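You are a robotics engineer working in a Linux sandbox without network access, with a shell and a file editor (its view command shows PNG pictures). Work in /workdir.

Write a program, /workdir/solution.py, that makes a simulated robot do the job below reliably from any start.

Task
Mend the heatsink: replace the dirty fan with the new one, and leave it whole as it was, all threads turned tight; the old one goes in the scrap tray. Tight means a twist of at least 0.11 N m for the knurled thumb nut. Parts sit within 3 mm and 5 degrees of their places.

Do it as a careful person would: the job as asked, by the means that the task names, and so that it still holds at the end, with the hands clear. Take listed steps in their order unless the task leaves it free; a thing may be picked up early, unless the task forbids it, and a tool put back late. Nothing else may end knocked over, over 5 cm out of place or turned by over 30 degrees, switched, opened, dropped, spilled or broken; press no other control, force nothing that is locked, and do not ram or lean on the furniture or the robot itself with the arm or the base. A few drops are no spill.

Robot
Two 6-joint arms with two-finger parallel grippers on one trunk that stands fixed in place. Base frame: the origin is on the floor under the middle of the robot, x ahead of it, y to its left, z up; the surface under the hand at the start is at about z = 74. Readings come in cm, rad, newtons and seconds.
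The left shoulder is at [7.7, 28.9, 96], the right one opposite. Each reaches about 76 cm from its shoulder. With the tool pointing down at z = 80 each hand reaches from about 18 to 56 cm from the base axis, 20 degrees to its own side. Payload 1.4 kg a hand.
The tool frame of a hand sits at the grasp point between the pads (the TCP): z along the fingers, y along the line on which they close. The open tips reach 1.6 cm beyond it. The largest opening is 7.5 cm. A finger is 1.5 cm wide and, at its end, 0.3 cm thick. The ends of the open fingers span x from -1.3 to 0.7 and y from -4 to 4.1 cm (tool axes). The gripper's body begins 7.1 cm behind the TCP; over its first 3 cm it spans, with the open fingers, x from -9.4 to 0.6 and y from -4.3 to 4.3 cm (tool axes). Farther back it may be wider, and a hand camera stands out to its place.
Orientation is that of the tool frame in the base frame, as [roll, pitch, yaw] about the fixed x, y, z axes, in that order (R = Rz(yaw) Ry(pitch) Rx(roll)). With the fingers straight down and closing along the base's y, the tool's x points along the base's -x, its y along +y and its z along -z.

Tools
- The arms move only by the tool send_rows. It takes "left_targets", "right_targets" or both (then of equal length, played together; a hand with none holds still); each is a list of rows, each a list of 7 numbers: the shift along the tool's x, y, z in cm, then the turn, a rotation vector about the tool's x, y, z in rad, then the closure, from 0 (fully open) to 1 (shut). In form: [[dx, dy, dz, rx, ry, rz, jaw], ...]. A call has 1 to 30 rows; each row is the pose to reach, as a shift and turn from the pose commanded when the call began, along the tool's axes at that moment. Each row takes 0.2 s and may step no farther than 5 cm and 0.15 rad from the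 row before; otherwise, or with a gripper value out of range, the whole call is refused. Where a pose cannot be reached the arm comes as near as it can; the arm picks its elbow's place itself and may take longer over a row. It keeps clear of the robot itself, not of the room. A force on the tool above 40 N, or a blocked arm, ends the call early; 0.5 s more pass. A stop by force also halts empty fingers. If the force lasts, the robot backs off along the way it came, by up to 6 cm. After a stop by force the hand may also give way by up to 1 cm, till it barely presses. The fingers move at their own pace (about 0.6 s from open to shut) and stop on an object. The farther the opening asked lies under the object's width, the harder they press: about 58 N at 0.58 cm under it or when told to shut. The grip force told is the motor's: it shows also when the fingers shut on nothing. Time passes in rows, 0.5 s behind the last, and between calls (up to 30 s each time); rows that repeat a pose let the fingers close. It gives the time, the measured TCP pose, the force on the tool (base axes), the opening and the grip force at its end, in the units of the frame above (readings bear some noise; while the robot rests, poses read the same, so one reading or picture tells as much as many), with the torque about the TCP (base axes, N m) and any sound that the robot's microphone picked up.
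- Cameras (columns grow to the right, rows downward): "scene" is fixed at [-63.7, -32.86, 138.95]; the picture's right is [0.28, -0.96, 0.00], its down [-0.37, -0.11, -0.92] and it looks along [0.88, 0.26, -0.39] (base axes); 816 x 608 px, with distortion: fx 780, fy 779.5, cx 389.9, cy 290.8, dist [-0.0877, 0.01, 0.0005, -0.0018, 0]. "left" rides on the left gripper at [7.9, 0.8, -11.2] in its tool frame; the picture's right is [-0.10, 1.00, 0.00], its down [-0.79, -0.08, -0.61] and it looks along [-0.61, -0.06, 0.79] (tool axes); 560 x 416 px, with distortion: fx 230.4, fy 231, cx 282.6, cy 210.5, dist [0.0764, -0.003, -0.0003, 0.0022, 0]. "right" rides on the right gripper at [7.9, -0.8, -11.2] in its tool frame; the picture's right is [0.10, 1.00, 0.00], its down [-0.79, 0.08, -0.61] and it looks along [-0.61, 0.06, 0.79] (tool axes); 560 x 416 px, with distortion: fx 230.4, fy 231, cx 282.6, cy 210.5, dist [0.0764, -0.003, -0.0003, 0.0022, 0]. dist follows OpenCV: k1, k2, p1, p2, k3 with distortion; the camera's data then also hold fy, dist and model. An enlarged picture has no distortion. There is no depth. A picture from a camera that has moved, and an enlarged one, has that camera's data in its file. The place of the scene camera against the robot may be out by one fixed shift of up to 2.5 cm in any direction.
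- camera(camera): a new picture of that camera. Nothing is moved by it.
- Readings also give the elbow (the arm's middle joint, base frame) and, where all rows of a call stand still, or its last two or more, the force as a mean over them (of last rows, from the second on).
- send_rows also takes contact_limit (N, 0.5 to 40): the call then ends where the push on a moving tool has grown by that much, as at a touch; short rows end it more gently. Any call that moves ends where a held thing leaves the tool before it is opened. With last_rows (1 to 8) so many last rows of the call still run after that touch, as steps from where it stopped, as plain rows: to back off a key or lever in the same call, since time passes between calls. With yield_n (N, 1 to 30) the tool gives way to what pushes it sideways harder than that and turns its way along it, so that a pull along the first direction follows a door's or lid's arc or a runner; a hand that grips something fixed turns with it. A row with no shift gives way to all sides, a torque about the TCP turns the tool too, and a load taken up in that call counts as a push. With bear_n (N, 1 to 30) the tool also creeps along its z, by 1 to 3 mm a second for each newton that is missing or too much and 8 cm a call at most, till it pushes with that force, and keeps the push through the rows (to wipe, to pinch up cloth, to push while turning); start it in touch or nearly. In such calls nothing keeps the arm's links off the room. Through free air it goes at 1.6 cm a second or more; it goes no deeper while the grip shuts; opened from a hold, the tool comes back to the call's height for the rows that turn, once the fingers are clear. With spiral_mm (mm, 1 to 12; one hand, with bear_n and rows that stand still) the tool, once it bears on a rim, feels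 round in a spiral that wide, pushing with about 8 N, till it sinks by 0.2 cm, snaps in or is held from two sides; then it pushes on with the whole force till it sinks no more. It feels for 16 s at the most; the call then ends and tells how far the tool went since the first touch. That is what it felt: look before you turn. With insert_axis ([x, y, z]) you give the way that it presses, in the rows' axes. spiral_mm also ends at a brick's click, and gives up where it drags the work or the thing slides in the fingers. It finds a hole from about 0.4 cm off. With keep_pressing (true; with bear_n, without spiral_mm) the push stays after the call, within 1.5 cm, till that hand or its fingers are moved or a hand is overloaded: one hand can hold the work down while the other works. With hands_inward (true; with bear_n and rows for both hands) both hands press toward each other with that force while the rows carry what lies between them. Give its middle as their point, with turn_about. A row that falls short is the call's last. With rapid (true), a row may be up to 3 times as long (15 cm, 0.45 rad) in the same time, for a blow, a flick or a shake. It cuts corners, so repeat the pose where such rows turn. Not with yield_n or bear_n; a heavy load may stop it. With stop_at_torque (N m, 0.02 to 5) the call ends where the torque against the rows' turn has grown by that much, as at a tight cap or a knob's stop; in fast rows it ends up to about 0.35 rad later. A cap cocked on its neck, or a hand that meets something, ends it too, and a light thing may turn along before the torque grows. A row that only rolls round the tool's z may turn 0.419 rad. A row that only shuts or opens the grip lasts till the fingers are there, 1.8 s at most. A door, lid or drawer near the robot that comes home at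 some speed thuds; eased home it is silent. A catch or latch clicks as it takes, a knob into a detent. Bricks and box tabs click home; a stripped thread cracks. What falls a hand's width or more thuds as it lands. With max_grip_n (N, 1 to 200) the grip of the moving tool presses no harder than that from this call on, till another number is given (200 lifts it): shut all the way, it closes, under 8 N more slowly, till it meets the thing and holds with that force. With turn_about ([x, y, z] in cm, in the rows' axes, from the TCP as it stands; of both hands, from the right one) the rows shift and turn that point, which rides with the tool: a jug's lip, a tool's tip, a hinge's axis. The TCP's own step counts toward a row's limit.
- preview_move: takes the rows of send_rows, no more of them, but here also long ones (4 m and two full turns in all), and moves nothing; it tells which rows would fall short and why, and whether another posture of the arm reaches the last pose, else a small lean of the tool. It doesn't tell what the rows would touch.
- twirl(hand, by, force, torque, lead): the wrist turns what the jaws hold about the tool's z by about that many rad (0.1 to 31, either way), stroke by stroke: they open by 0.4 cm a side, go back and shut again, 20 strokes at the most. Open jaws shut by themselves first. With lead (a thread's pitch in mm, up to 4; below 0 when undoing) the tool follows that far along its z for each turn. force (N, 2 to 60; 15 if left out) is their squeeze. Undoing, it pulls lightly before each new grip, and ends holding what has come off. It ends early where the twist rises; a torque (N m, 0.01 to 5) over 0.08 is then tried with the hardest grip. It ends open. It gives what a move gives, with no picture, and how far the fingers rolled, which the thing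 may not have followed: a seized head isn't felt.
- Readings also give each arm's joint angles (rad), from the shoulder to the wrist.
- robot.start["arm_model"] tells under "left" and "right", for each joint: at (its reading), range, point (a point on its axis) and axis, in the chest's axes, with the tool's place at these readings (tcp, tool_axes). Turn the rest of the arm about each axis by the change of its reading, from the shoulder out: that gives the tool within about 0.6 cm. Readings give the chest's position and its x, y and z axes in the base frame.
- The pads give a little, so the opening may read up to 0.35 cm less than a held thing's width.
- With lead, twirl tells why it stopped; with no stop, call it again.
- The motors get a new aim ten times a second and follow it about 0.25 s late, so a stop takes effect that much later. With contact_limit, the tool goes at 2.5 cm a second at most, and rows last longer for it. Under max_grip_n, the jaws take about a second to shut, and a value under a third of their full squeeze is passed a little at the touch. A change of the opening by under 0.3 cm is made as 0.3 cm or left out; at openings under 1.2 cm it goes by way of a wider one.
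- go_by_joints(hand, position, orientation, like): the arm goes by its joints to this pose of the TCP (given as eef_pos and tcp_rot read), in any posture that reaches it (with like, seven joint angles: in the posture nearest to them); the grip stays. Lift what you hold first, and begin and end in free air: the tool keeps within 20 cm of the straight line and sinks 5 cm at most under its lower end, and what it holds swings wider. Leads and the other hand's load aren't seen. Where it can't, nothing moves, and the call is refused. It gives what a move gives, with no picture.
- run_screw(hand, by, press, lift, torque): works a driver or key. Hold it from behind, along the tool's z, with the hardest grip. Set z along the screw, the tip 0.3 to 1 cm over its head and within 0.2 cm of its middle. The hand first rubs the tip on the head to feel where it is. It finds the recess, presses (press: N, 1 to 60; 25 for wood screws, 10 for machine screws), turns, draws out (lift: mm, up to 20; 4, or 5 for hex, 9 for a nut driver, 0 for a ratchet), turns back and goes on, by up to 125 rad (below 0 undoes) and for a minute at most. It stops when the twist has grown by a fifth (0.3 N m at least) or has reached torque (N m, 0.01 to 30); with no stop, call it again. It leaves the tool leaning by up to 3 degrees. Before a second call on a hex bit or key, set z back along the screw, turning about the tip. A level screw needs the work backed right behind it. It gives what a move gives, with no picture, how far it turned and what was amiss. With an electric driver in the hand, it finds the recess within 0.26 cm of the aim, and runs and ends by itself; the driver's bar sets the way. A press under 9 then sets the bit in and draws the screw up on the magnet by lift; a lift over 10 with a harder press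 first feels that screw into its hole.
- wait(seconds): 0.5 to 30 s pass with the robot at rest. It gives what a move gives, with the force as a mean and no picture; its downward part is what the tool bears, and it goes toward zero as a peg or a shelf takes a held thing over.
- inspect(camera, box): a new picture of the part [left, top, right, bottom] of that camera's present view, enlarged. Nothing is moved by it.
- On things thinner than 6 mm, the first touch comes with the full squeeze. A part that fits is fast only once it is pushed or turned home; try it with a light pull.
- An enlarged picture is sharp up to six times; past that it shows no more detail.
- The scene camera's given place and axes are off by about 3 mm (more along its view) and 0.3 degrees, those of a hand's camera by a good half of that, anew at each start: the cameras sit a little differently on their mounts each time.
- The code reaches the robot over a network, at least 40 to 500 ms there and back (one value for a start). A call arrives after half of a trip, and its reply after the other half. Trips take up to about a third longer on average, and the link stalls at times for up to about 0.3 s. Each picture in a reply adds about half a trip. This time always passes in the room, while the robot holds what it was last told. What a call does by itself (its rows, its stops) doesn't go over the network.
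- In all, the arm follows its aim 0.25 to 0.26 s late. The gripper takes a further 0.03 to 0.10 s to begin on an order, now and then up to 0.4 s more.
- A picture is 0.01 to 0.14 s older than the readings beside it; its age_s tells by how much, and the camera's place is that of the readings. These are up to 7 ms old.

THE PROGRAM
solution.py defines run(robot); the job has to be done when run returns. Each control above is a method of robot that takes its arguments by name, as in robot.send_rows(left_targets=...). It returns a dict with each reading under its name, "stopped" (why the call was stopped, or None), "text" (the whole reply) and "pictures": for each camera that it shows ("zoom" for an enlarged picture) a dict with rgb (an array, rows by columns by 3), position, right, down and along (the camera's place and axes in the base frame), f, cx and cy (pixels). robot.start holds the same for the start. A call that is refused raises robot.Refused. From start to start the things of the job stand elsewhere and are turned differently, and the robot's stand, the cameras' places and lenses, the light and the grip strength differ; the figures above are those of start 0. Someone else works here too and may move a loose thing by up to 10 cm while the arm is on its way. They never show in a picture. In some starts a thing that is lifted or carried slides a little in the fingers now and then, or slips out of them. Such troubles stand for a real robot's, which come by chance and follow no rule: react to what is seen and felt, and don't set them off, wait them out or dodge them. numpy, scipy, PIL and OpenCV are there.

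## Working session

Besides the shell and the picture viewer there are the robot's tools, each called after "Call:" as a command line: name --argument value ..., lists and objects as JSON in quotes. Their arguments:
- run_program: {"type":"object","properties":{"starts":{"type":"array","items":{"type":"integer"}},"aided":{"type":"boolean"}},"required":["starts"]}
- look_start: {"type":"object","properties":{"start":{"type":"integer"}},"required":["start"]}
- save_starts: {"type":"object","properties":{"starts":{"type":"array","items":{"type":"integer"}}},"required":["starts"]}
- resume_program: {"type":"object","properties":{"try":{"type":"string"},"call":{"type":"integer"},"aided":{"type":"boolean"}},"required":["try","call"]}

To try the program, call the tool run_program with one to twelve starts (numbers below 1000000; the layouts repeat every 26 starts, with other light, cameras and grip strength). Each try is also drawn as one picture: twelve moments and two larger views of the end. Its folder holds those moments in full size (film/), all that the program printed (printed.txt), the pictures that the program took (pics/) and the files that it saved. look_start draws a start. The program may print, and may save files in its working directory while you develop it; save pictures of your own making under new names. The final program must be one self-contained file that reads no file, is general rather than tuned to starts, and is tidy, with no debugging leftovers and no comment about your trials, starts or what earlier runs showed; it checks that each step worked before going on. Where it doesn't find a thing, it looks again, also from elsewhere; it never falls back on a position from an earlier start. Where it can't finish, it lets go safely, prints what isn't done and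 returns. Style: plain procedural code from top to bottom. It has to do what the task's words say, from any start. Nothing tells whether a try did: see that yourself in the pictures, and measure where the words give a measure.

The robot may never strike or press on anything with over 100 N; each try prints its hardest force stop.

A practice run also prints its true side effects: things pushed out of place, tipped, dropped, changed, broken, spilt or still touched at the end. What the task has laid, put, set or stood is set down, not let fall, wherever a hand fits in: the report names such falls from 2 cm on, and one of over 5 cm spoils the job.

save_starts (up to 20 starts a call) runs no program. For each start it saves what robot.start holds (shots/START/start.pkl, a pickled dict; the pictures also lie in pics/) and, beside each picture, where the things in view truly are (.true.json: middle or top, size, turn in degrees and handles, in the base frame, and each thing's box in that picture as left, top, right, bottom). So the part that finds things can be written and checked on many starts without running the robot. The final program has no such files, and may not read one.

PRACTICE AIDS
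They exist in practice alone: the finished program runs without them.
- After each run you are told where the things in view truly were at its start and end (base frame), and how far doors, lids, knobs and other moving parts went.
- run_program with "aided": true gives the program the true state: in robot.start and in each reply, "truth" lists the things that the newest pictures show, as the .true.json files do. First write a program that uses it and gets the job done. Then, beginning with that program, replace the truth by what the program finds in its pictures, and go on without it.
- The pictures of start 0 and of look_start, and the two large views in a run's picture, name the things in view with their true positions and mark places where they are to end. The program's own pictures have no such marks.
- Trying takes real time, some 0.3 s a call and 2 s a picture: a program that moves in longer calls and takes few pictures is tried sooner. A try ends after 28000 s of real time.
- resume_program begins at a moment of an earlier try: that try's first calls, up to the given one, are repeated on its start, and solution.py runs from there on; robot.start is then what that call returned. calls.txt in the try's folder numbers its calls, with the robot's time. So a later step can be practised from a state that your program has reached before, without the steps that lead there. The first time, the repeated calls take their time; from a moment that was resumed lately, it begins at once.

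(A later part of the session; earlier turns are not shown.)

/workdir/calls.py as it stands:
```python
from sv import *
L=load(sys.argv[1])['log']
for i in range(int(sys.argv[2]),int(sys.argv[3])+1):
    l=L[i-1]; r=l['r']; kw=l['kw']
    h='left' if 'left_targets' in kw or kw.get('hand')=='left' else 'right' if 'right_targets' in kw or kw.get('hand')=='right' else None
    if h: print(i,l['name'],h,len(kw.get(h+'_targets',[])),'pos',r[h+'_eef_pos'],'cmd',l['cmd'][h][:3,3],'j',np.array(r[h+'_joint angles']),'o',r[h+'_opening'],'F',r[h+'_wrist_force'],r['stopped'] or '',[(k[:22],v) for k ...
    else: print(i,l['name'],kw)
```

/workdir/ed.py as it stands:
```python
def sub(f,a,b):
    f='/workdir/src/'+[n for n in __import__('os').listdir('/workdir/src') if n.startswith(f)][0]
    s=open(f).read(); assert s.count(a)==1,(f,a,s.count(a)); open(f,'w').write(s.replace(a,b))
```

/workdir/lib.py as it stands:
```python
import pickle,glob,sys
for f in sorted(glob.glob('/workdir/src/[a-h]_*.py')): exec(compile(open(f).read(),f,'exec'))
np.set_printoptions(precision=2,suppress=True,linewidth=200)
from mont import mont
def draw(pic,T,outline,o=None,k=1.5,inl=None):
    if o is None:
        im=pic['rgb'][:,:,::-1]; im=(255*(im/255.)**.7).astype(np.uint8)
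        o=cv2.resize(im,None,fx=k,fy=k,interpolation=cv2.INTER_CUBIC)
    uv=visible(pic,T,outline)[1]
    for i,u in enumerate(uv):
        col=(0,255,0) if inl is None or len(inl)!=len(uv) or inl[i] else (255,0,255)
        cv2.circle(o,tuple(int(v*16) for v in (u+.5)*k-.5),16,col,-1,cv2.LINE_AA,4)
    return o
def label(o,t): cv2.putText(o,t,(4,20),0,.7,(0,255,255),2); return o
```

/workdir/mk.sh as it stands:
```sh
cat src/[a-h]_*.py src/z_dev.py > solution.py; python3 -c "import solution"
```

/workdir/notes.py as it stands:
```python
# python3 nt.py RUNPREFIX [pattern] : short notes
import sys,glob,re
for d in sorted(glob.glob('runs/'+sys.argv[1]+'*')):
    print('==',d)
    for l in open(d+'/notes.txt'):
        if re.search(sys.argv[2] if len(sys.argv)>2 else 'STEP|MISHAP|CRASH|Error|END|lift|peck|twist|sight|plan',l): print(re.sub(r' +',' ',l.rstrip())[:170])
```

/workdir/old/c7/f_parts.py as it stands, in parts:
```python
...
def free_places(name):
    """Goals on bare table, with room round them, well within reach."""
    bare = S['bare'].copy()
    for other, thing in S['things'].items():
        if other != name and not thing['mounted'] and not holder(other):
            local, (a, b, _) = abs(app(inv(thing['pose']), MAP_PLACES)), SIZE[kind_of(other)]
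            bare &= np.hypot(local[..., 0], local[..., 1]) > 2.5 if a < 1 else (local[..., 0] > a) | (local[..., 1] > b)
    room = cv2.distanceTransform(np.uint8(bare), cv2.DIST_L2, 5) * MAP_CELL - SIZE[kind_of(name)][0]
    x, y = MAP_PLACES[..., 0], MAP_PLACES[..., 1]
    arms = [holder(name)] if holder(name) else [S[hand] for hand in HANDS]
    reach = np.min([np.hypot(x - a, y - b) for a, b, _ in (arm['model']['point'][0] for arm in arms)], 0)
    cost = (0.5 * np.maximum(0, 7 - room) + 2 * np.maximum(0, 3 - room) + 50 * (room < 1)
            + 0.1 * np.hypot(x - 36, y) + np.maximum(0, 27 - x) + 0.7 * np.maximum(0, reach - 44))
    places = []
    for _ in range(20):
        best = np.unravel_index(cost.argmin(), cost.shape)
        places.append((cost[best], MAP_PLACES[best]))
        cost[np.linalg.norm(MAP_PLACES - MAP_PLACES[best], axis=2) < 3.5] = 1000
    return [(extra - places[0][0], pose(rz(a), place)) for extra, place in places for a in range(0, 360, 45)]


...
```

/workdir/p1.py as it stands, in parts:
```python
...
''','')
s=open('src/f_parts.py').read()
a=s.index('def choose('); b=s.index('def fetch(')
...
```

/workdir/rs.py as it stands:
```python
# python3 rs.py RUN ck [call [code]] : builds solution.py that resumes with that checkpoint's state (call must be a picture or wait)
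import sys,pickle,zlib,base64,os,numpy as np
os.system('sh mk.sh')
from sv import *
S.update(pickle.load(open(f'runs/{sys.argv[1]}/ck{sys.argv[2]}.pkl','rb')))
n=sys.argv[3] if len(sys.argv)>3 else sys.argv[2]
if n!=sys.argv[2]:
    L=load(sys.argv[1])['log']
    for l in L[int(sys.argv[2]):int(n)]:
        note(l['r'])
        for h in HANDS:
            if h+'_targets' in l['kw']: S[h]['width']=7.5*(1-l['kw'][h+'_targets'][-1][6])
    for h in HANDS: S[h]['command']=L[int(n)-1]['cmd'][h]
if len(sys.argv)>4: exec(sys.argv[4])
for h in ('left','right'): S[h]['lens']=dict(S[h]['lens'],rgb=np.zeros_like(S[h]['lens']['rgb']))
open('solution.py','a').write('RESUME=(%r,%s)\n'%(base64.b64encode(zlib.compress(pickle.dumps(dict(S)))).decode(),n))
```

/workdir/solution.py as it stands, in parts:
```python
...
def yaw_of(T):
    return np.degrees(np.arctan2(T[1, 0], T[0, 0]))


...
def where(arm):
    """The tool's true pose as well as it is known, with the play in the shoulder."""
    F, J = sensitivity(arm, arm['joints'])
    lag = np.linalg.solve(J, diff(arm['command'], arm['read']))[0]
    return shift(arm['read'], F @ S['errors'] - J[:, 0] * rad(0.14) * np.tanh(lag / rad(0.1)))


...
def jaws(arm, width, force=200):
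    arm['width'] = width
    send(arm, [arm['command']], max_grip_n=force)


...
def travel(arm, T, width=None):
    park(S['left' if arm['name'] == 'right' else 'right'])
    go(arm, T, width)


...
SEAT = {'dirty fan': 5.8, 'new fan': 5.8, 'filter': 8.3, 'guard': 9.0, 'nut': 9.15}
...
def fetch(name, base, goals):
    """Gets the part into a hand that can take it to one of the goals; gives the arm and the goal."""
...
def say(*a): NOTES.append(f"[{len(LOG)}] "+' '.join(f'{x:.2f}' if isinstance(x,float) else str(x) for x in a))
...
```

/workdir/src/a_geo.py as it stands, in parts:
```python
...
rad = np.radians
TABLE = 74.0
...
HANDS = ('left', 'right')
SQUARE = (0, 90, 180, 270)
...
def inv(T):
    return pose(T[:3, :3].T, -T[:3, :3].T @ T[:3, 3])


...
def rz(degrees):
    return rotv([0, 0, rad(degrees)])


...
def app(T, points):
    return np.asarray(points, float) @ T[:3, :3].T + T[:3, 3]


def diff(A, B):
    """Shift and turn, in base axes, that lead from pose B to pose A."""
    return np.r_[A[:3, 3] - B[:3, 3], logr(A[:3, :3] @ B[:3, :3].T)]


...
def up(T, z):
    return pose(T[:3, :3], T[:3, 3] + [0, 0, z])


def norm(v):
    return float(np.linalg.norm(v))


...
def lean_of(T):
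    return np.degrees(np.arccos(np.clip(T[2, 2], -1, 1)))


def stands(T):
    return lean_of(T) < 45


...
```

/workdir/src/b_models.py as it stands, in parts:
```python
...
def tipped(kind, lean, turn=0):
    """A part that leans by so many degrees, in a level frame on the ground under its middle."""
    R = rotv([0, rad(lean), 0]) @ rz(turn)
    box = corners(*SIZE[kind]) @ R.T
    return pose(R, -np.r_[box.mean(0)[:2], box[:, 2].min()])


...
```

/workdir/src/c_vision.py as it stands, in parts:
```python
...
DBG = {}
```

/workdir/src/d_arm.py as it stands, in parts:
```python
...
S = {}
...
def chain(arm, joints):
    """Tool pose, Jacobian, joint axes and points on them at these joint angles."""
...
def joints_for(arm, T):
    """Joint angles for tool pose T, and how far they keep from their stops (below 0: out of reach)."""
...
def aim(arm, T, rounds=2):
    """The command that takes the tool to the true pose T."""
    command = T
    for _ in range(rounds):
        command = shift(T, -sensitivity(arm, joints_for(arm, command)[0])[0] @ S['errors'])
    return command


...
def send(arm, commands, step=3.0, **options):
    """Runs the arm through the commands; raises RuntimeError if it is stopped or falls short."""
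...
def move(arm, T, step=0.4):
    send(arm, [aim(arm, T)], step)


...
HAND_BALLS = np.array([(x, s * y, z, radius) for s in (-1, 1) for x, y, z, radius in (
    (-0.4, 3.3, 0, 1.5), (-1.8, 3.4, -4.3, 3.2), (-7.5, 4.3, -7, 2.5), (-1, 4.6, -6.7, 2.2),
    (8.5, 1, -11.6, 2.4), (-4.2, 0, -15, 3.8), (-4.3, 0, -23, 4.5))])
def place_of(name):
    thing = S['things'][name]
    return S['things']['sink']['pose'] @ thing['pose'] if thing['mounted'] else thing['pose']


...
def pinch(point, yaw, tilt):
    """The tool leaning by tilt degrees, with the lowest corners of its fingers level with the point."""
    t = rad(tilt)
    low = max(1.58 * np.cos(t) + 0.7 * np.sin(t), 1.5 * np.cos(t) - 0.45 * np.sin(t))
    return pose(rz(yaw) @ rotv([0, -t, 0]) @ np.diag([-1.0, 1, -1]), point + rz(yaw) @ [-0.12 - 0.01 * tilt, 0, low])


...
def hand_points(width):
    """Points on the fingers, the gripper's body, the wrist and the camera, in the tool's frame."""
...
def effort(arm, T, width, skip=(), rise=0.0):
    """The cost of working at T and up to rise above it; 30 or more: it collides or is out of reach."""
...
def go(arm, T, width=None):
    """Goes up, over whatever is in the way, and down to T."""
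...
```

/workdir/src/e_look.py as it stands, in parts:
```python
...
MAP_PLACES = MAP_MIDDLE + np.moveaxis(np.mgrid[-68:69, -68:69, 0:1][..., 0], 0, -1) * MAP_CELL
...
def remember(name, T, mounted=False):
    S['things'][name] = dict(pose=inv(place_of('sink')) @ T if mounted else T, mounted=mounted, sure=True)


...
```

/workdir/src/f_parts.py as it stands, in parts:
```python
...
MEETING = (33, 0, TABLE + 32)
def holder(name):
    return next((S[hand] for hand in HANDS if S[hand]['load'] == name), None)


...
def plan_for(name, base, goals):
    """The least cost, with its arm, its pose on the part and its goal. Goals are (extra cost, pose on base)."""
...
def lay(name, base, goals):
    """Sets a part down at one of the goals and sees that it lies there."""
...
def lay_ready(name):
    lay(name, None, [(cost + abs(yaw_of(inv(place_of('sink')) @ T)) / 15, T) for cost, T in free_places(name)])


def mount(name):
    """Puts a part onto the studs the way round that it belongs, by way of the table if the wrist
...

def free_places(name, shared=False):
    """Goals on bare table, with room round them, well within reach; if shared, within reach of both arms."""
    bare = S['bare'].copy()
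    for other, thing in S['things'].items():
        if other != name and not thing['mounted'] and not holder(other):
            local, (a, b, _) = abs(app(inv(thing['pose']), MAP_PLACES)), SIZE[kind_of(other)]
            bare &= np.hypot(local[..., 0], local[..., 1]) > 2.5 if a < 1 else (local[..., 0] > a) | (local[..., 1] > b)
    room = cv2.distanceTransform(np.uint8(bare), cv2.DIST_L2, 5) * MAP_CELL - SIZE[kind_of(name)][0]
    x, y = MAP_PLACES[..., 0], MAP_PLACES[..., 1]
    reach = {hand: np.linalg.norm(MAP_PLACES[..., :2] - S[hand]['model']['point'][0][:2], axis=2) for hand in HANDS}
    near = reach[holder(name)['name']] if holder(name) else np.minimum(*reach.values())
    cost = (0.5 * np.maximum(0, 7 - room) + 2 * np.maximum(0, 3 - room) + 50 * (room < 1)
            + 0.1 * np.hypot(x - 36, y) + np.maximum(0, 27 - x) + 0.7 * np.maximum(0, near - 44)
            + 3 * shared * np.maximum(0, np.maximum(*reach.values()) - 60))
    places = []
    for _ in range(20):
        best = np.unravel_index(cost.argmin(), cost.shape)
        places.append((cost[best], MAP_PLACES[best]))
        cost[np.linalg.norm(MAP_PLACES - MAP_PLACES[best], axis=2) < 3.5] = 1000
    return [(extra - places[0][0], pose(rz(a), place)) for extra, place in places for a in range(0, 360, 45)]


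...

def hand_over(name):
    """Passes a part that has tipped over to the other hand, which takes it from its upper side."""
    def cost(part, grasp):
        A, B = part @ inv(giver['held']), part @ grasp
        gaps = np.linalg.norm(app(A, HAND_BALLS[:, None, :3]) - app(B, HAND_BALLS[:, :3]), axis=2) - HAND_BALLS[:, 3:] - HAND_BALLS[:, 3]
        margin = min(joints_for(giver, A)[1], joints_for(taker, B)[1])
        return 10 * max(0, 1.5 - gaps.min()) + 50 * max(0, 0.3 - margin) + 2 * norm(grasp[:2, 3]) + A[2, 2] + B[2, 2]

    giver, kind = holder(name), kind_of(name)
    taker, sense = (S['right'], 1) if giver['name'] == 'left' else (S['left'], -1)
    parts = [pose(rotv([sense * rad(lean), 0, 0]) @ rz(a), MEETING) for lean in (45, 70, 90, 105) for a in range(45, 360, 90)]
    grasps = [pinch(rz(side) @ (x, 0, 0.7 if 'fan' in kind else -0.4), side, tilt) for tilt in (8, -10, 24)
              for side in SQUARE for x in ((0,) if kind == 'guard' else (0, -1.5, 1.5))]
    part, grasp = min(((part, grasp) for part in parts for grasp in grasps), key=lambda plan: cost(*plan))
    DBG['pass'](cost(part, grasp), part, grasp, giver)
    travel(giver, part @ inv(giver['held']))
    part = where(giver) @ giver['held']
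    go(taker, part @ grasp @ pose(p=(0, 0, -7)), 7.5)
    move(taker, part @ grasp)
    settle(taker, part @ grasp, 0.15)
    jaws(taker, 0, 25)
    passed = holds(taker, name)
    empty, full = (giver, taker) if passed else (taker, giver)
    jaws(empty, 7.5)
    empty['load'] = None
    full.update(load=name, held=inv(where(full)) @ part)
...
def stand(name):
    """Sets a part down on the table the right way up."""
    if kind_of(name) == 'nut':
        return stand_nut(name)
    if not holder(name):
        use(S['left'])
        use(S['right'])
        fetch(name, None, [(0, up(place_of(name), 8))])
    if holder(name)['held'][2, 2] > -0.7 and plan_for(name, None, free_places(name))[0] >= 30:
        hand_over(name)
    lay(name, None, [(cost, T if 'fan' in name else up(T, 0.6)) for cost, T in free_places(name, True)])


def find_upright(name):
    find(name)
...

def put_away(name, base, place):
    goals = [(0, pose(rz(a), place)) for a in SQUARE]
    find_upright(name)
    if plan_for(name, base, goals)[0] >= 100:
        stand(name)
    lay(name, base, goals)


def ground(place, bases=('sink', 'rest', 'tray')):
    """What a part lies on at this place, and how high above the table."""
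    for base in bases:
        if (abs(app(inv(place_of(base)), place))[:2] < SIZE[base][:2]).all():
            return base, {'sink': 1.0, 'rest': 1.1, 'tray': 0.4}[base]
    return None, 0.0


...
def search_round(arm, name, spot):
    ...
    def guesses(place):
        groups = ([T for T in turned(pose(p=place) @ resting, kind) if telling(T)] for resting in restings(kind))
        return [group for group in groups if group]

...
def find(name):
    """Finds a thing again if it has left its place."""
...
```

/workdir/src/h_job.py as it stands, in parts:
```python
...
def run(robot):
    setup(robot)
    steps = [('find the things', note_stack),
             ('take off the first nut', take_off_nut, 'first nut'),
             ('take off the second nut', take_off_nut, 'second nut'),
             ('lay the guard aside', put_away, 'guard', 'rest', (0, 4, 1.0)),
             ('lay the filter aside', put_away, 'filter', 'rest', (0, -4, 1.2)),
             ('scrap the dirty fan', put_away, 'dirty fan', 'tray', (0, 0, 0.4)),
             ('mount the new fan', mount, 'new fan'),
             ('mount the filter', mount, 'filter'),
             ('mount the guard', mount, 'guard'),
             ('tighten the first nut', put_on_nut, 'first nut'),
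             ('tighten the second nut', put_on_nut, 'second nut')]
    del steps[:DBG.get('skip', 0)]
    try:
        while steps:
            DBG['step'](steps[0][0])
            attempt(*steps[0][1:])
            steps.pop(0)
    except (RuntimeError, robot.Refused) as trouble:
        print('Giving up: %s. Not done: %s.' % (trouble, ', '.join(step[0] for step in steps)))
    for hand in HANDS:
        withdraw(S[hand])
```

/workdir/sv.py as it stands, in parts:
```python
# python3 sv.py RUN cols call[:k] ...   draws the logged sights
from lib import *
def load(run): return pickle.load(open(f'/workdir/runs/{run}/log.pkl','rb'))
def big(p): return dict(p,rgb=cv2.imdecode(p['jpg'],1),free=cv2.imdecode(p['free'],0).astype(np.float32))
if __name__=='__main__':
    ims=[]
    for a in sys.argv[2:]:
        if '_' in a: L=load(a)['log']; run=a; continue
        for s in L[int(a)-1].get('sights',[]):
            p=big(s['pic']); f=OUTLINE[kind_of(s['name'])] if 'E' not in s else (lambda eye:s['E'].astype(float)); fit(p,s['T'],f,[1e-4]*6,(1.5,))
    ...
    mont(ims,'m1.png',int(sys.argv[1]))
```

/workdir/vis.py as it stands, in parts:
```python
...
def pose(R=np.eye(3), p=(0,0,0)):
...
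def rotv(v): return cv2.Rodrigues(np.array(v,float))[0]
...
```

```bash
cd /workdir; cat > e1.py <<'E'
from ed import sub
sub('f','''def free_places(name, shared=False):
    """Goals on bare table, with room round them, well within reach; if shared, within reach of both arms."""''','''def free_places(name, arm=None):
    """Goals on bare table, with room round them, well within reach of the arm that is to lay the part."""''')
sub('f',"""    reach = {hand: np.linalg.norm(MAP_PLACES[..., :2] - S[hand]['model']['point'][0][:2], axis=2) for hand in HANDS}
    near = reach[holder(name)['name']] if holder(name) else np.minimum(*reach.values())
""","""    arms = [arm or holder(name) or S[hand] for hand in HANDS]
    reach = np.min([np.hypot(x - a, y - b) for a, b, _ in (each['model']['point'][0] for each in arms)], 0)
""")
sub('f',"""+ 0.7 * np.maximum(0, near - 44)
            + 3 * shared * np.maximum(0, np.maximum(*reach.values()) - 60))
""","""+ 0.7 * np.maximum(0, reach - 44))
""")
sub('f',"for cost, T in free_places(name, True)])\n\n\ndef find_upright","for cost, T in free_places(name)])\n\n\ndef find_upright")
s=open('src/f_parts.py').read()
a=s.index('def put_away('); b=s.index('def ground(')
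s=s[:a]+'''def set_aside(name, place):
    """Lays a part on the parts rest or, if it has fallen and cannot go there at once, on the table."""
    goals = [(0, pose(rz(a), place)) for a in SQUARE]
    find(name)
    if stands(place_of(name)) and plan_for(name, 'rest', goals)[0] < 100:
        lay(name, 'rest', goals)
    else:
        stand(name)


def scrap(name):
    """Lays a fan in the scrap tray, flat if it can be done."""
    restings = [(0, np.eye(4)), (2, tipped(name, 180))] + [(20, tipped(name, 90, a)) for a in SQUARE]
    lay(name, 'tray', [(cost, pose(rz(a), (0, 0, 0.4)) @ T) for cost, T in restings for a in SQUARE])


'''.replace('restings','ways')+s[b:]
a=s.index('def hand_over('); b=s.index('    DBG[\'pass\']')
s=s[:a]+'''def hand_over(name):
    """Passes a part that has tipped over to the other hand, which takes it from its upper side,
    leaning so that it can lay the part on the table."""
    def cost(extra, grasp, part):
        A, B, radii = part @ inv(giver['held']), part @ grasp, HAND_BALLS[:, 3]
        gaps = np.linalg.norm(app(A, HAND_BALLS[:, None, :3]) - app(B, HAND_BALLS[:, :3]), axis=2) - radii - radii[:, None]
        margin = min(joints_for(giver, A)[1], joints_for(taker, B)[1])
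        return extra + 10 * max(0, 1.5 - gaps.min()) + 50 * max(0, 0.3 - margin) + A[2, 2] + B[2, 2]

    giver, height = holder(name), 0.7 if 'fan' in name else -0.4
    taker, sense = (S['right'], 1) if giver['name'] == 'left' else (S['left'], -1)
    places, plans = free_places(name, taker), []
    for tilt in (8, -10, 24, 35):
        laying = min(extra + effort(taker, T @ pinch(np.array([0, 0, 0.2]), 0, tilt), 7.5, (name,), 3) for extra, T in places)
        plans += [(laying / 3 + 2 * abs(x), pinch(rz(side) @ (x, 0, height), side, tilt), pose(rotv([sense * rad(lean), 0, 0]) @ rz(a + 45), MEETING))
                  for x in ((0,) if name == 'guard' else (0, -1.5, 1.5)) for side in SQUARE for lean in (45, 70, 90, 105) for a in SQUARE]
    _, grasp, part = best = min(plans, key=lambda plan: cost(*plan))
'''+s[b:]
s=s.replace("DBG['pass'](cost(part, grasp),","DBG['pass'](cost(*best),")
open('src/f_parts.py','w').write(s)
sub('h',"put_away, 'guard', 'rest', (0, 4, 1.0))","set_aside, 'guard', (0, 4, 1.0))")
sub('h',"put_away, 'filter', 'rest', (0, -4, 1.2))","set_aside, 'filter', (0, -4, 1.2))")
sub('h',"put_away, 'dirty fan', 'tray', (0, 0, 0.4))","scrap, 'dirty fan')")
E
python3 e1.py; cat > t25.py <<'E'
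from lib import *
import os,time
class Stop(Exception): pass
def pas(c,part,grasp,giver):
    A,B=part@inv(giver['held']),part@grasp; taker=S['left' if giver['name']=='right' else 'right']
    gaps = np.linalg.norm(app(A, HAND_BALLS[:, None, :3]) - app(B, HAND_BALLS[:, :3]), axis=2) - HAND_BALLS[:, 3:] - HAND_BALLS[:, 3]
    name=giver['load']; giver['load']=None; taker.update(load=name,held=inv(grasp))
    p=plan_for(name,None,[(c,up(T,.6)) for c,T in free_places(name)])
    out.append(f"{taker['name']} {c:.1f} gap {gaps.min():.1f} m {joints_for(giver,A)[1]:.2f} {joints_for(taker,B)[1]:.2f} tilt {180-lean_of(grasp):.0f} lay {p[0]:.1f} {p[3][:2,3] if len(p)>1 else ''}"); raise Stop
DBG['pass']=pas
for d in sorted(glob.glob('runs/048_*')):
    cks=sorted(glob.glob(d+'/ck*.pkl'),key=lambda f:int(f.split('ck')[1][:-4]))
    for k,name,g in ((3,'guard',inv(tipped('guard',180))@pinch(np.array([2.5,0,.25]),0,8)),(7,'filter',inv(tipped('filter',180))@pinch(np.array([0,0,.2]),0,24))):
      if k>=len(cks): continue
      out=[]
      for hand in HANDS:
        S.update(pickle.load(open(cks[k],'rb'))); arm=S[hand]
        arm.update(load=name,held=inv(g)); remember(name,pose(p=(33,0,106))); t=time.time()
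        try: hand_over(name)
        except Stop: pass
      print(d[-3:],name,' | '.join(out),round(time.time()-t,1))
E
python3 t25.py
```

```text
322 guard right 5.0 gap 1.0 m 0.34 0.37 tilt 8 lay 0.0 [ 41.5 -29.5] | left 5.2 gap 1.0 m 0.34 0.37 tilt 8 lay 0.6 [56.5 34. ] 12.0
322 filter right 0.2 gap 2.1 m 0.54 0.31 tilt 10 lay 0.0 [ 41.5 -29.5] | left 0.4 gap 2.1 m 0.54 0.31 tilt 10 lay 0.7 [56.5 34. ] 15.6
323 guard right 5.0 gap 1.0 m 0.34 0.37 tilt 8 lay 0.0 [ 55.5 -25.5] | left 12.4 gap 1.2 m 0.45 0.11 tilt 35 lay 0.6 [67.  17.5] 13.1
323 filter right 0.4 gap 2.1 m 0.54 0.31 tilt 10 lay 0.6 [ 55.5 -25.5] | left 10.6 gap 2.4 m 0.43 0.08 tilt 35 lay 0.6 [67.  17.5] 15.7
324 guard right 5.0 gap 1.0 m 0.34 0.37 tilt 8 lay 0.0 [ 43.5 -34. ] | left 5.3 gap 1.0 m 0.34 0.37 tilt 8 lay 0.9 [54.5 27. ] 11.0
324 filter right 0.2 gap 2.1 m 0.54 0.31 tilt 10 lay 0.0 [ 43.5 -34. ] | left 0.7 gap 2.1 m 0.54 0.31 tilt 10 lay 1.5 [54.5 27. ] 13.9
325 guard right 5.3 gap 1.0 m 0.34 0.37 tilt 8 lay 1.0 [ 54. -27.] | left 8.8 gap 0.8 m 0.50 0.31 tilt 10 lay 6.2 [ 24.5 -20.5] 13.1
325 filter right 0.4 gap 2.1 m 0.54 0.31 tilt 10 lay 0.7 [ 57. -18.] | left 2.3 gap 2.1 m 0.54 0.31 tilt 10 lay 6.2 [ 24.5 -20.5] 15.5
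326 guard right 5.0 gap 1.0 m 0.34 0.37 tilt 8 lay 0.0 [ 42.  -32.5] | left 5.2 gap 1.0 m 0.34 0.37 tilt 8 lay 0.8 [55.5 34. ] 11.6
326 filter right 0.2 gap 2.1 m 0.54 0.31 tilt 10 lay 0.0 [ 42.  -32.5] | left 0.6 gap 2.1 m 0.54 0.31 tilt 10 lay 1.2 [55. 34.] 15.0
327 guard right 5.2 gap 1.0 m 0.34 0.37 tilt 8 lay 0.7 [ 57. -34.] | left 12.4 gap 1.2 m 0.45 0.11 tilt 35 lay 0.4 [66. 14.] 12.2
327 filter right 1.2 gap 2.1 m 0.54 0.31 tilt 10 lay 3.0 [ 57.5 -31. ] | left 10.3 gap 2.4 m 0.43 0.08 tilt 35 lay 0.1 [66. 14.] 15.1
328 guard right 5.0 gap 1.0 m 0.34 0.37 tilt 8 lay 0.0 [ 44. -34.] | left 12.2 gap 1.2 m 0.45 0.11 tilt 35 lay 0.1 [55.  1.] 12.0
328 filter right 0.2 gap 2.1 m 0.54 0.31 tilt 10 lay 0.0 [ 44. -34.] | left 10.3 gap 2.4 m 0.43 0.08 tilt 35 lay 0.1 [55.  1.] 13.6
329 guard right 5.0 gap 1.0 m 0.34 0.37 tilt 8 lay 0.0 [ 41.5 -34. ] | left 5.7 gap 1.0 m 0.34 0.37 tilt 8 lay 2.1 [57.  28.5] 11.9
330 guard right 5.2 gap 1.0 m 0.34 0.38 tilt 8 lay 0.6 [ 27.  -13.5] | left 5.0 gap 1.0 m 0.34 0.37 tilt 8 lay 0.1 [ 27.  -13.5] 11.2
330 filter right 0.6 gap 2.1 m 0.54 0.31 tilt 10 lay 1.4 [ 29.5 -18.5] | left 1.3 gap 2.1 m 0.54 0.31 tilt 10 lay 3.4 [ 26.5 -13.5] 13.6
331 guard right 5.0 gap 1.0 m 0.34 0.37 tilt 8 lay 0.0 [ 40. -33.] | left 6.0 gap 1.0 m 0.34 0.37 tilt 8 lay 3.0 [58.  27.5] 12.5
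331 filter right 0.2 gap 2.1 m 0.54 0.31 tilt 10 lay 0.0 [ 40. -33.] | left 1.2 gap 2.1 m 0.54 0.31 tilt 10 lay 3.0 [58.  27.5] 13.9
```

```bash
cd /workdir; cat > drop.txt <<'E'
def _drop(name,a,rng):
    arm,goal=fetch(name,'sink',[(0,pose(rz(a),(0,0,SEAT[name]))) for a in (0,90,180,270)])
    sink=place_of('sink'); part=where(arm)@arm['held']
    d=rz(a)@[rng.uniform(4.5,6.5),0,0]
    T=pose(rz(yaw_of(sink@goal)+rng.uniform(-25,25)),sink[:3,3]+d+[0,0,12.5])
    travel(arm,T@inv(arm['held']))
    jaws(arm,7.5); say('DROPPED',name); raise RuntimeError('test drop')
_done=set()
def _wrap(f,tag):
    def g(name,*a):
        if (tag,name) not in _done and tag+' '+name in DROPS:
            _done.add((tag,name)); rng=np.random.default_rng([SEED,len(_done)]); _drop(name,135+rng.uniform(75,285),rng)
        f(name,*a)
    return g
set_aside,scrap,mount=_wrap(set_aside,'off'),_wrap(scrap,'off'),_wrap(mount,'on')
def put_on_nut(name): raise SystemError('stop')
E
python3 rs.py 048_start328 231; cat drop.txt >> solution.py; echo "SEED=2; DROPS=('off guard','off dirty fan','on new fan','on filter','on guard')" >> solution.py; python3 -c "import solution"
```

```text
(no output)
```

Call:
resume_program --try "048_start328" --call 231

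```text
start 328: the program ran to its end; ended at 1023 s after 169 calls; force stops 0; side effects: cool guard is still touched; picture: runs/057_start328/film.png
truly, at the start (base frame, cm): new fan middle [20.7, -7.3, 75.2], turned -130.0 degrees; dust filter middle [38.2, -1.4, 82.6], turned -135.0 degrees; wire guard middle [38.2, -1.4, 83.4], turned -135.0 degrees; knurled thumb nut middle [38.2, 2.1, 84.1], turned -135.0 degrees; knurled thumb nut middle [38.2, -4.9, 84.1], turned -135.0 degrees; dirty fan middle [38.2, -1.4, 81.0], turned -135.0 degrees; cool scrap top [49.8, 13.1, 74.4], turned -135.0 degrees; ribbed parts rest middle [33.6, -19.4, 74.6], turned -135.0 degrees; copper heatsink middle [38.2, -1.4, 78.9], turned -135.0 degrees; brown parts box lid flap middle [20.5, -24.0, 74.1], turned to 0.0 degrees (shut 90.0, open 0.0); scrap tray middle [49.8, 13.1, 75.7], turned -135.0 degrees; brown parts box lid middle [14.0, -30.6, 74.1], turned to 0.0 degrees (shut 90.0, open 0.0); brown parts box right lid wing middle [21.7, -37.9, 74.1], turned to 0.0 degrees (shut 90.0, open 0.0); brown parts box right back ear middle [15.4, -45.7, 74.1], turned to 0.0 degrees (shut 90.0, open 0.0); leaflet middle [69.8, -18.5, 87.3], turned -125.0 degrees
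truly, at the end (base frame, cm): new fan middle [20.7, -7.3, 75.2], turned -130.0 degrees; dust filter middle [38.2, -1.4, 82.6], turned -135.0 degrees; wire guard middle [34.4, 0.2, 105.7], turned -13.0 degrees; knurled thumb nut middle [48.1, -13.9, 75.0], turned 152.0 degrees; knurled thumb nut middle [30.8, 6.0, 75.0], turned -168.0 degrees; dirty fan middle [38.2, -1.4, 81.0], turned -135.0 degrees; cool scrap top [49.9, 13.1, 74.4], turned -135.0 degrees; copper heatsink middle [38.2, -1.4, 78.9], turned -135.0 degrees; scrap tray middle [49.9, 13.1, 75.7], turned -135.0 degrees; ribbed parts rest middle [33.6, -19.4, 74.6], turned -135.0 degrees; brown parts box lid flap middle [20.5, -24.0, 74.1], turned to 0.0 degrees (shut 90.0, open 0.0); leaflet middle [69.8, -18.5, 87.3], turned -125.0 degrees; door lever middle [57.3, 58.9, 102.1], turned to -0.0 degrees (shut 0.0, open 40.0)
truly, parts that move: brown parts box lid flap turns from 90 (shut) to 0 (open) degrees: 0 at the start, 0 to 0 on the way, 0 at the end; brown parts box lid turns from 90 (shut) to 0 (open) degrees: 0 at the start, 0 to 0 on the way, 0 at the end; brown parts box right lid wing turns from 90 (shut) to 0 (open) degrees: 0 at the start, 0 to 0 on the way, 0 at the end; brown parts box right back ear turns from 90 (shut) to 0 (open) degrees: 0 at the start, 0 to 0 on the way, 0 at the end; brown parts box right side turns from 90 (shut) to 0 (open) degrees: 0 at the start, 0 to 0 on the way, 0 at the end; door lever turns from 0 (shut) to 40 (open) degrees: -0 at the start, -0 to -0 on the way, -0 at the end; door turns from 0 (shut) to 100 (open) degrees: 0 at the start, 0 to 0 on the way, 0 at the end
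Trying again: test drop
Trying again: left hand out of reach, approached as far as the arm can
Trying again: left hand out of reach, approached as far as the arm can
Trying again: left hand out of reach, approached as far as the arm can
Trying again: left hand out of reach, approached as far as the arm can
Trying again: left hand out of reach, approached as far as the arm can
Trying again: left hand out of reach, approached as far as the arm can
Trying again: left hand out of reach, approached as far as the arm can
Trying again: left hand out of reach, approached as far as the arm can
Giving up: left hand out of reach, approached as far as the arm can. Not done: lay the guard aside, lay the filter aside, scrap the dirty fan, mount the new fan, mount the filter, mount the guard, tighten the first nut, tighten the second nut.
Trying again: left hand out of reach, approached as far as the arm can
Trying again: left hand out of reach, approached as far as the arm can
Trying again: left hand out of reach, approached as far as the arm can
Trying again: left hand out of reach, approached as far as the arm can
Trying again: left hand out of reach, approached as far as the arm can
Trying again: left hand out of reach, approached as far as the arm can
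Trying again: left hand out of reach, approached as far as the arm can
Trying again: left hand out of reach, approached as far as the arm can
Trying again: left hand out of reach, approached as far as the arm can
The right hand could not withdraw: left hand out of reach, approached as far as the arm can.
```

```bash
cd /workdir; python3 notes.py 057 '.' | head -24; python3 calls.py 057_start328 262 310 | cut -c1-230 | grep -v inspect | head -36; python3 - <<'E'
import pickle
L=pickle.load(open('/workdir/runs/057_start328/log.pkl','rb'))['log']
n=0
for i,l in enumerate(L):
    for k,v in l['r'].items():
        if 'out of reach' in k and n<2: print(i+1,k,v); n+=1
E
```

```text
== runs/057_start328
[231] STEP lay the guard aside 741 None
[231] plan guard 0.17 right tilt 7 turn 2 goal [0. 0. 9.] 0
[235] sight guard 0.81 [-0.17 -0.17 0.26 0.28 0.24 0.08]
[238] sight guard 0.74 [ 0.1 0.04 -0.07 -0.02 -0.24 -0.13]
[245] grasp [-0.08 -0.67 -0.23]
[250] DROPPED guard
[250] MISHAP test drop @ g _drop
[256] sight guard 0.21 [ -9.54 -21.45 -4.31 1.76 1.68 1.24]
[258] hunt guard 0.29 [36.75 -1.46 82.63] 7
[260] hunt guard 0.34 [35.81 -2.46 85.86] 176
[263] hunt guard 0.85 [46.29 -0.22 75.9 ] 179
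[268] learn left [-0.41 -2.83 0.09 -0.49 -0.06 0.02] 3.73
[270] learn left [-0.64 -1.09 0.24 0.06 -0.06 -0.1 ] 1.59
[272] learn left [-0.41 0.21 0.76 0. 0.15 0.1 ] 1.34
[274] learn left [ 0.06 -0.57 0.53 -0.45 -0.08 0.11] 4.08
[274] plan guard 3.17 right tilt 156 turn 17 goal [46.18 -0.14 83.9 ] -125
[279] sight guard 0.74 [ 0.22 -0.21 -1.02 -0.47 -0.37 -0.31]
[281] sight guard 0.73 [-0.31 0.1 -0.15 -0.07 0.06 0.04]
[287] grasp [-1.3 1.66 0.84]
[288] pass 11.54 right lean 105 grasp [0. 0.47 1.3 ] giver [-2.2 0. -1.26]
[291] MISHAP left hand out of reach, approached as far as the arm can @ g set_aside stand hand_over go send
[292] pass 11.54 right lean 105 grasp [0. 0.47 1.3 ] giver [-2.2 0. -1.26]
[297] MISHAP left hand out of reach, approached as far as the arm can @ g set_aside stand hand_over go send
264 send_rows right 1 pos [40.5, 1.3, 92.42] cmd [40.5   1.28 92.05] j [0.73 0.78 0.   0.95 1.2  1.56 0.03] o 7.48 F [-3.3, -4.5, -2.8]  
265 send_rows right 30 pos [28.22, -37.0, 101.42] cmd [40.52  1.38 92.56] j [-0.26  0.    0.    1.69  1.44  1.57 -0.23] o 7.48 F [0.1, -0.5, -0.7]  
266 send_rows right 1 pos [28.22, -37.0, 101.42] cmd [ 28.18 -37.22 101.52] j [-0.26  0.    0.    1.69  1.44  1.57 -0.23] o 7.48 F [0.2, 0.2, -0.8]  
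267 send_rows left 29 pos [36.3, -0.88, 93.35] cmd [ 28.19  36.86 101.71] j [0.79 0.63 0.   1.16 1.15 1.57 0.06] o 7.51 F [1.8, -1.9, 0.8]  
269 send_rows left 12 pos [37.42, -2.29, 90.88] cmd [36.26 -0.93 93.07] j [ 0.88  0.78  0.    1.02  1.28  1.56 -0.99] o 7.51 F [-3.4, 4.9, -0.7]  
271 send_rows left 21 pos [37.59, -2.67, 90.78] cmd [37.54 -2.34 91.04] j [0.71 0.79 0.   1.   1.29 1.57 1.1 ] o 7.51 F [1.5, -2.0, 0.3]  
273 send_rows left 13 pos [33.98, 1.04, 90.39] cmd [37.78 -2.58 91.09] j [0.8  0.28 0.   1.84 0.56 1.57 0.06] o 7.51 F [0.5, -1.7, -0.1]  
275 send_rows left 1 pos [33.8, 1.1, 90.54] cmd [34.08  1.08 90.61] j [0.8  0.28 0.   1.83 0.57 1.57 0.06] o 7.51 F [-0.8, 1.0, -0.4]  
276 send_rows left 28 pos [28.35, 37.22, 101.62] cmd [33.9   0.97 90.87] j [-0.27 -0.02  0.    1.69  1.42  1.57 -0.22] o 7.51 F [-1.1, -0.8, -1.1]  
277 send_rows right 30 pos [47.06, -1.51, 89.39] cmd [ 28.18 -37.22 101.52] j [ 0.59  0.71  0.    1.22  0.8   1.46 -0.21] o 7.48 F [1.4, 0.1, 1.2]  
278 send_rows right 9 pos [48.92, 2.09, 81.32] cmd [46.92 -1.42 89.28] j [ 0.62  0.92  0.    1.19  0.6   1.42 -0.26] o 7.48 F [0.4, 0.7, 0.0]  
280 send_rows right 8 pos [48.86, 2.18, 78.65] cmd [48.78  2.13 81.23] j [ 0.62  0.95  0.    1.23  0.51  1.43 -0.26] o 7.48 F [0.7, 0.5, 2.2]  
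282 send_rows right 4 pos [48.84, 2.24, 78.01] cmd [48.76  2.17 78.21] j [ 0.62  0.96  0.    1.23  0.5   1.43 -0.26] o 7.48 F [0.8, 0.8, 0.8]  
283 send_rows right 2 pos [48.68, 2.18, 77.55] cmd [48.72  2.19 77.58] j [ 0.62  0.97  0.    1.25  0.48  1.43 -0.26] o 7.48 F [0.2, 0.1, 0.0]  
284 send_rows right 2 pos [48.58, 2.18, 77.39] cmd [48.59  2.19 77.25] j [ 0.62  0.97  0.    1.24  0.49  1.43 -0.25] o 7.48 F [-1.4, -1.4, 0.2]  
285 send_rows right 2 pos [48.6, 2.26, 77.57] cmd [48.57  2.28 77.28] j [ 0.62  0.97  0.    1.24  0.49  1.43 -0.25] o 7.48 F [-1.0, -1.6, -0.5]  
286 send_rows right 1 pos [48.66, 2.26, 77.66] cmd [48.62  2.36 77.43] j [ 0.62  0.97  0.    1.23  0.5   1.43 -0.25] o 7.48 F [-1.3, -1.2, 0.2]  
287 send_rows right 1 pos [48.59, 2.36, 77.67] cmd [48.62  2.36 77.57] j [ 0.63  0.97  0.    1.23  0.5   1.44 -0.26] o 5.83 F [6.9, 3.5, 0.8]  
288 send_rows right 11 pos [48.47, 2.0, 79.32] cmd [48.62  2.36 77.57] j [ 0.62  0.94  0.    1.21  0.56  1.44 -0.26] o 5.81 F [-2.5, -1.2, -0.9]  
289 send_rows right 10 pos [48.24, 1.99, 89.23] cmd [48.73  2.16 80.09] j [ 0.63  0.85  0.    0.99  0.88  1.44 -0.26] o 5.81 F [7.3, 5.2, 0.7]  
290 send_rows right 23 pos [35.94, -1.65, 105.54] cmd [48.4   1.97 89.71] j [ 0.41 -0.06  0.    2.13  0.19  0.88  1.76] o 5.81 F [1.8, 0.7, -0.1]  
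291 send_rows left 29 pos [33.04, 21.48, 103.99] cmd [ 28.42  37.32 101.73] j [-0.04  0.16  0.    1.53  1.52  1.16  0.83] o 7.51 F [3.8, 0.8, 1.7]  [('left hand out of reach', 'row 12 (row 12: joint 4 at its end (1 is at the shoul
292 wait {'seconds': 0.5}
293 send_rows left 1 pos [32.97, 21.35, 103.87] cmd [ 33.04  21.48 103.99] j [-0.04  0.12  0.    1.58  1.47  1.14  0.81] o 7.51 F [1.0, -0.7, -0.5]  
294 go_by_joints left 0 pos [33.0, 21.4, 103.94] cmd [ 33.03  21.45 103.99] j [-0.05  0.11  0.    1.59  1.46  1.14  0.81] o 7.51 F [1.6, -0.6, 0.6]  
295 send_rows left 14 pos [28.39, 37.13, 101.7] cmd [ 33.03  21.45 103.99] j [-0.27 -0.01  0.    1.68  1.42  1.57 -0.21] o 7.51 F [1.6, 0.3, 1.2]  
296 send_rows right 4 pos [35.89, -1.65, 105.51] cmd [ 35.84  -1.59 105.8 ] j [ 0.41 -0.07  0.    2.13  0.19  0.88  1.76] o 5.81 F [1.2, 0.1, 0.9]  
297 send_rows left 29 pos [32.89, 21.36, 103.82] cmd [ 28.42  37.3  101.72] j [-0.04  0.16  0.    1.54  1.53  1.16  0.83] o 7.51 F [-2.1, -0.6, -1.5]  [('left hand out of reach', 'row 12 (row 12: joint 4 at its end (1 is at the sh
298 wait {'seconds': 0.5}
299 send_rows left 1 pos [32.97, 21.25, 103.82] cmd [ 32.89  21.36 103.82] j [-0.04  0.12  0.    1.59  1.46  1.13  0.82] o 7.51 F [5.0, -0.5, 3.2]  
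300 go_by_joints left 0 pos [32.93, 21.35, 103.68] cmd [ 32.9   21.36 103.83] j [-0.05  0.12  0.    1.59  1.46  1.14  0.82] o 7.51 F [1.5, -0.4, 1.3]  
301 send_rows left 14 pos [28.41, 37.26, 101.79] cmd [ 32.9   21.36 103.83] j [-0.27 -0.01  0.    1.68  1.43  1.57 -0.22] o 7.51 F [1.6, 0.9, 0.5]  
302 send_rows right 4 pos [35.87, -1.66, 105.49] cmd [ 35.84  -1.59 105.8 ] j [ 0.41 -0.07  0.    2.13  0.19  0.88  1.76] o 5.81 F [0.9, 0.5, -0.3]  
303 send_rows left 29 pos [32.99, 21.33, 103.9] cmd [ 28.42  37.3  101.72] j [-0.04  0.16  0.    1.54  1.52  1.16  0.83] o 7.51 F [-1.8, -0.2, -1.7]  [('left hand out of reach', 'row 12 (row 12: joint 4 at its end (1 is at the sho
304 wait {'seconds': 0.5}
305 send_rows left 1 pos [32.94, 21.19, 103.92] cmd [ 32.99  21.33 103.9 ] j [-0.04  0.12  0.    1.58  1.47  1.14  0.81] o 7.51 F [5.6, 1.0, 2.8]  
291 left hand out of reach, approached as far as the arm can row 12 (row 12: joint 4 at its end (1 is at the shoulder); short by 0.1 cm and 0.07 rad)
297 left hand out of reach, approached as far as the arm can row 12 (row 12: joint 4 at its end (1 is at the shoulder); short by 0.2 cm and 0.052 rad)
```

```bash
cd /workdir; cat > e1.py <<'E'
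from ed import sub
sub('d','''def park(arm):
    home = pinch(np.array([27, 37 if arm['name'] == 'left' else -37, TABLE + 26]), 0, 0)
    if norm(diff(where(arm), home)[:3]) > 4:
        go(arm, home)
''','''def glide(arm, T):
    """Takes a hand that is high above the table to T, turning all its joints evenly."""
    postures = np.linspace(arm['joints'], joints_for(arm, aim(arm, T))[0], 12)[1:-1]
    send(arm, [chain(arm, joints)[0] for joints in postures] + [aim(arm, T)] * 3, 1.8)


def park(arm):
    home, tool = pinch(np.array([27, 37 if arm['name'] == 'left' else -37, TABLE + 26]), 0, 0), where(arm)
    if tool[2, 3] > TABLE + 27 and lean_of(tool) < 145:
        glide(arm, home)
    elif norm(diff(tool, home)[:3]) > 4:
        go(arm, home)
''')
sub('f',"""    travel(giver, part @ inv(giver['held']))
    part = where(giver) @ giver['held']
    go(taker, part @ grasp @ pose(p=(0, 0, -7)), 7.5)
""","""    park(taker)
    jaws(taker, 7.5)
    park(giver)
    glide(giver, part @ inv(giver['held']))
    part = where(giver) @ giver['held']
    glide(taker, part @ grasp @ pose(p=(0, 0, -9)))
""")
sub('f',"""    move(empty, where(empty) @ pose(p=(0, 0, -7)))
""","""    move(empty, where(empty) @ pose(p=(0, 0, -9)))
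    park(empty)
    park(full)
""")
E
python3 e1.py; cat > t26.py <<'E'
exec(open('t25.py').read().split("DBG['pass']=pas")[0])
def pas(c,part,grasp,giver):
    taker=S['left' if giver['name']=='right' else 'right']; o=[]
    for arm,T in ((giver,part@inv(giver['held'])),(taker,part@grasp@pose(p=(0,0,-9))),(giver,part@inv(giver['held'])@pose(p=(0,0,-9))),(taker,part@grasp)):
        home=pinch(np.array([27, 37 if arm['name'] == 'left' else -37, TABLE + 26]), 0, 0)
        q,m=joints_for(arm,aim(arm,T)); P=[chain(arm,j)[0] for j in np.linspace(joints_for(arm,aim(arm,home))[0],q,12)]
        o.append(f"m {m:.2f} low {min(app(X,hand_points(7.5))[:,2].min() for X in P)-74:.0f} x {min(app(X,hand_points(7.5))[:,0].min() for X in P):.0f} roll {max(abs(X[2,1]) for X in P):.2f} z {T[2,3]-74:.0f} tilt {180-lean_of(T):.0f}")
    print(f'{c:.1f}',' | '.join(o)); raise Stop
DBG['pass']=pas
for d,name,g in (('328/ck231','guard',inv(tipped('guard',180))@pinch(np.array([2.5,0,.25]),0,24)),('328/ck231','guard',inv(tipped('guard',180))@pinch(np.array([-2.5,0,.25]),0,-24)),('325/ck237','filter',inv(tipped('filter',180))@pinch(np.array([0,0,.2]),0,38)),('325/ck237','new fan',inv(tipped('new fan',90))@pinch(np.array([0,0,4.3]),0,8)),('328/ck231','new fan',inv(tipped('new fan',90))@pinch(np.array([0,0,4.3]),180,8))):
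      for hand in HANDS:
        S.update(pickle.load(open('runs/048_start'+d+'.pkl','rb'))); arm=S[hand]
        arm.update(load=name,held=inv(g)); remember(name,pose(p=(33,0,106))); t=time.time()
        try: hand_over(name)
        except Stop: pass
E
python3 t26.py
```

```text
6.4 m 0.67 low 22 x 16 roll 0.70 z 34 tilt 92 | m -0.06 low 17 x 17 roll 0.69 z 30 tilt 98 | m 0.41 low 22 x 16 roll 0.72 z 33 tilt 92 | m 0.28 low 18 x 17 roll 0.68 z 32 tilt 98
12.0 m 0.43 low 22 x 17 roll 0.73 z 31 tilt 59 | m -1.08 low 24 x 16 roll 0.68 z 34 tilt 80 | m 0.70 low 24 x 17 roll 0.72 z 35 tilt 59 | m 0.01 low 22 x 16 roll 0.68 z 32 tilt 80
2.7 m 0.45 low 18 x 16 roll 0.65 z 30 tilt 92 | m 0.40 low 22 x 17 roll 0.68 z 33 tilt 88 | m 0.24 low 18 x 16 roll 0.66 z 30 tilt 92 | m 0.64 low 22 x 17 roll 0.67 z 32 tilt 88
2.7 m 0.46 low 18 x 17 roll 0.66 z 30 tilt 92 | m 0.41 low 23 x 16 roll 0.69 z 33 tilt 88 | m 0.24 low 18 x 17 roll 0.66 z 30 tilt 92 | m 0.63 low 22 x 16 roll 0.67 z 32 tilt 88
6.1 m 0.23 low 18 x 16 roll 0.71 z 32 tilt 103 | m -0.14 low 17 x 16 roll 0.63 z 30 tilt 98 | m 0.04 low 17 x 16 roll 0.73 z 30 tilt 103 | m 0.26 low 18 x 16 roll 0.62 z 32 tilt 98
8.0 m 0.16 low 19 x 16 roll 0.75 z 32 tilt 103 | m -0.05 low 16 x 16 roll 0.66 z 30 tilt 98 | m -0.04 low 18 x 15 roll 0.77 z 30 tilt 103 | m 0.33 low 17 x 16 roll 0.67 z 32 tilt 98
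2.2 m 0.95 low 24 x 12 roll 0.50 z 34 tilt 67 | m 0.32 low 26 x 16 roll 0.48 z 40 tilt 40 | m 0.96 low 26 x 6 roll 0.50 z 38 tilt 67 | m 0.87 low 25 x 16 roll 0.49 z 33 tilt 40
4.0 m 0.95 low 24 x 11 roll 0.43 z 34 tilt 67 | m -0.16 low 26 x 16 roll 0.52 z 38 tilt 52 | m 0.94 low 26 x 5 roll 0.43 z 38 tilt 67 | m 0.62 low 25 x 16 roll 0.53 z 33 tilt 52
64.3 m -1.02 low 26 x 11 roll 0.67 z 34 tilt 45 | m -0.17 low 24 x 17 roll 0.67 z 34 tilt 76 | m -1.38 low 26 x 5 roll 0.67 z 41 tilt 45 | m 0.35 low 23 x 17 roll 0.67 z 32 tilt 76
64.5 m -0.97 low 25 x 12 roll 0.66 z 34 tilt 45 | m -1.71 low 21 x 16 roll 0.66 z 32 tilt 88 | m -1.31 low 26 x 6 roll 0.65 z 41 tilt 45 | m 0.03 low 21 x 16 roll 0.67 z 32 tilt 88
```

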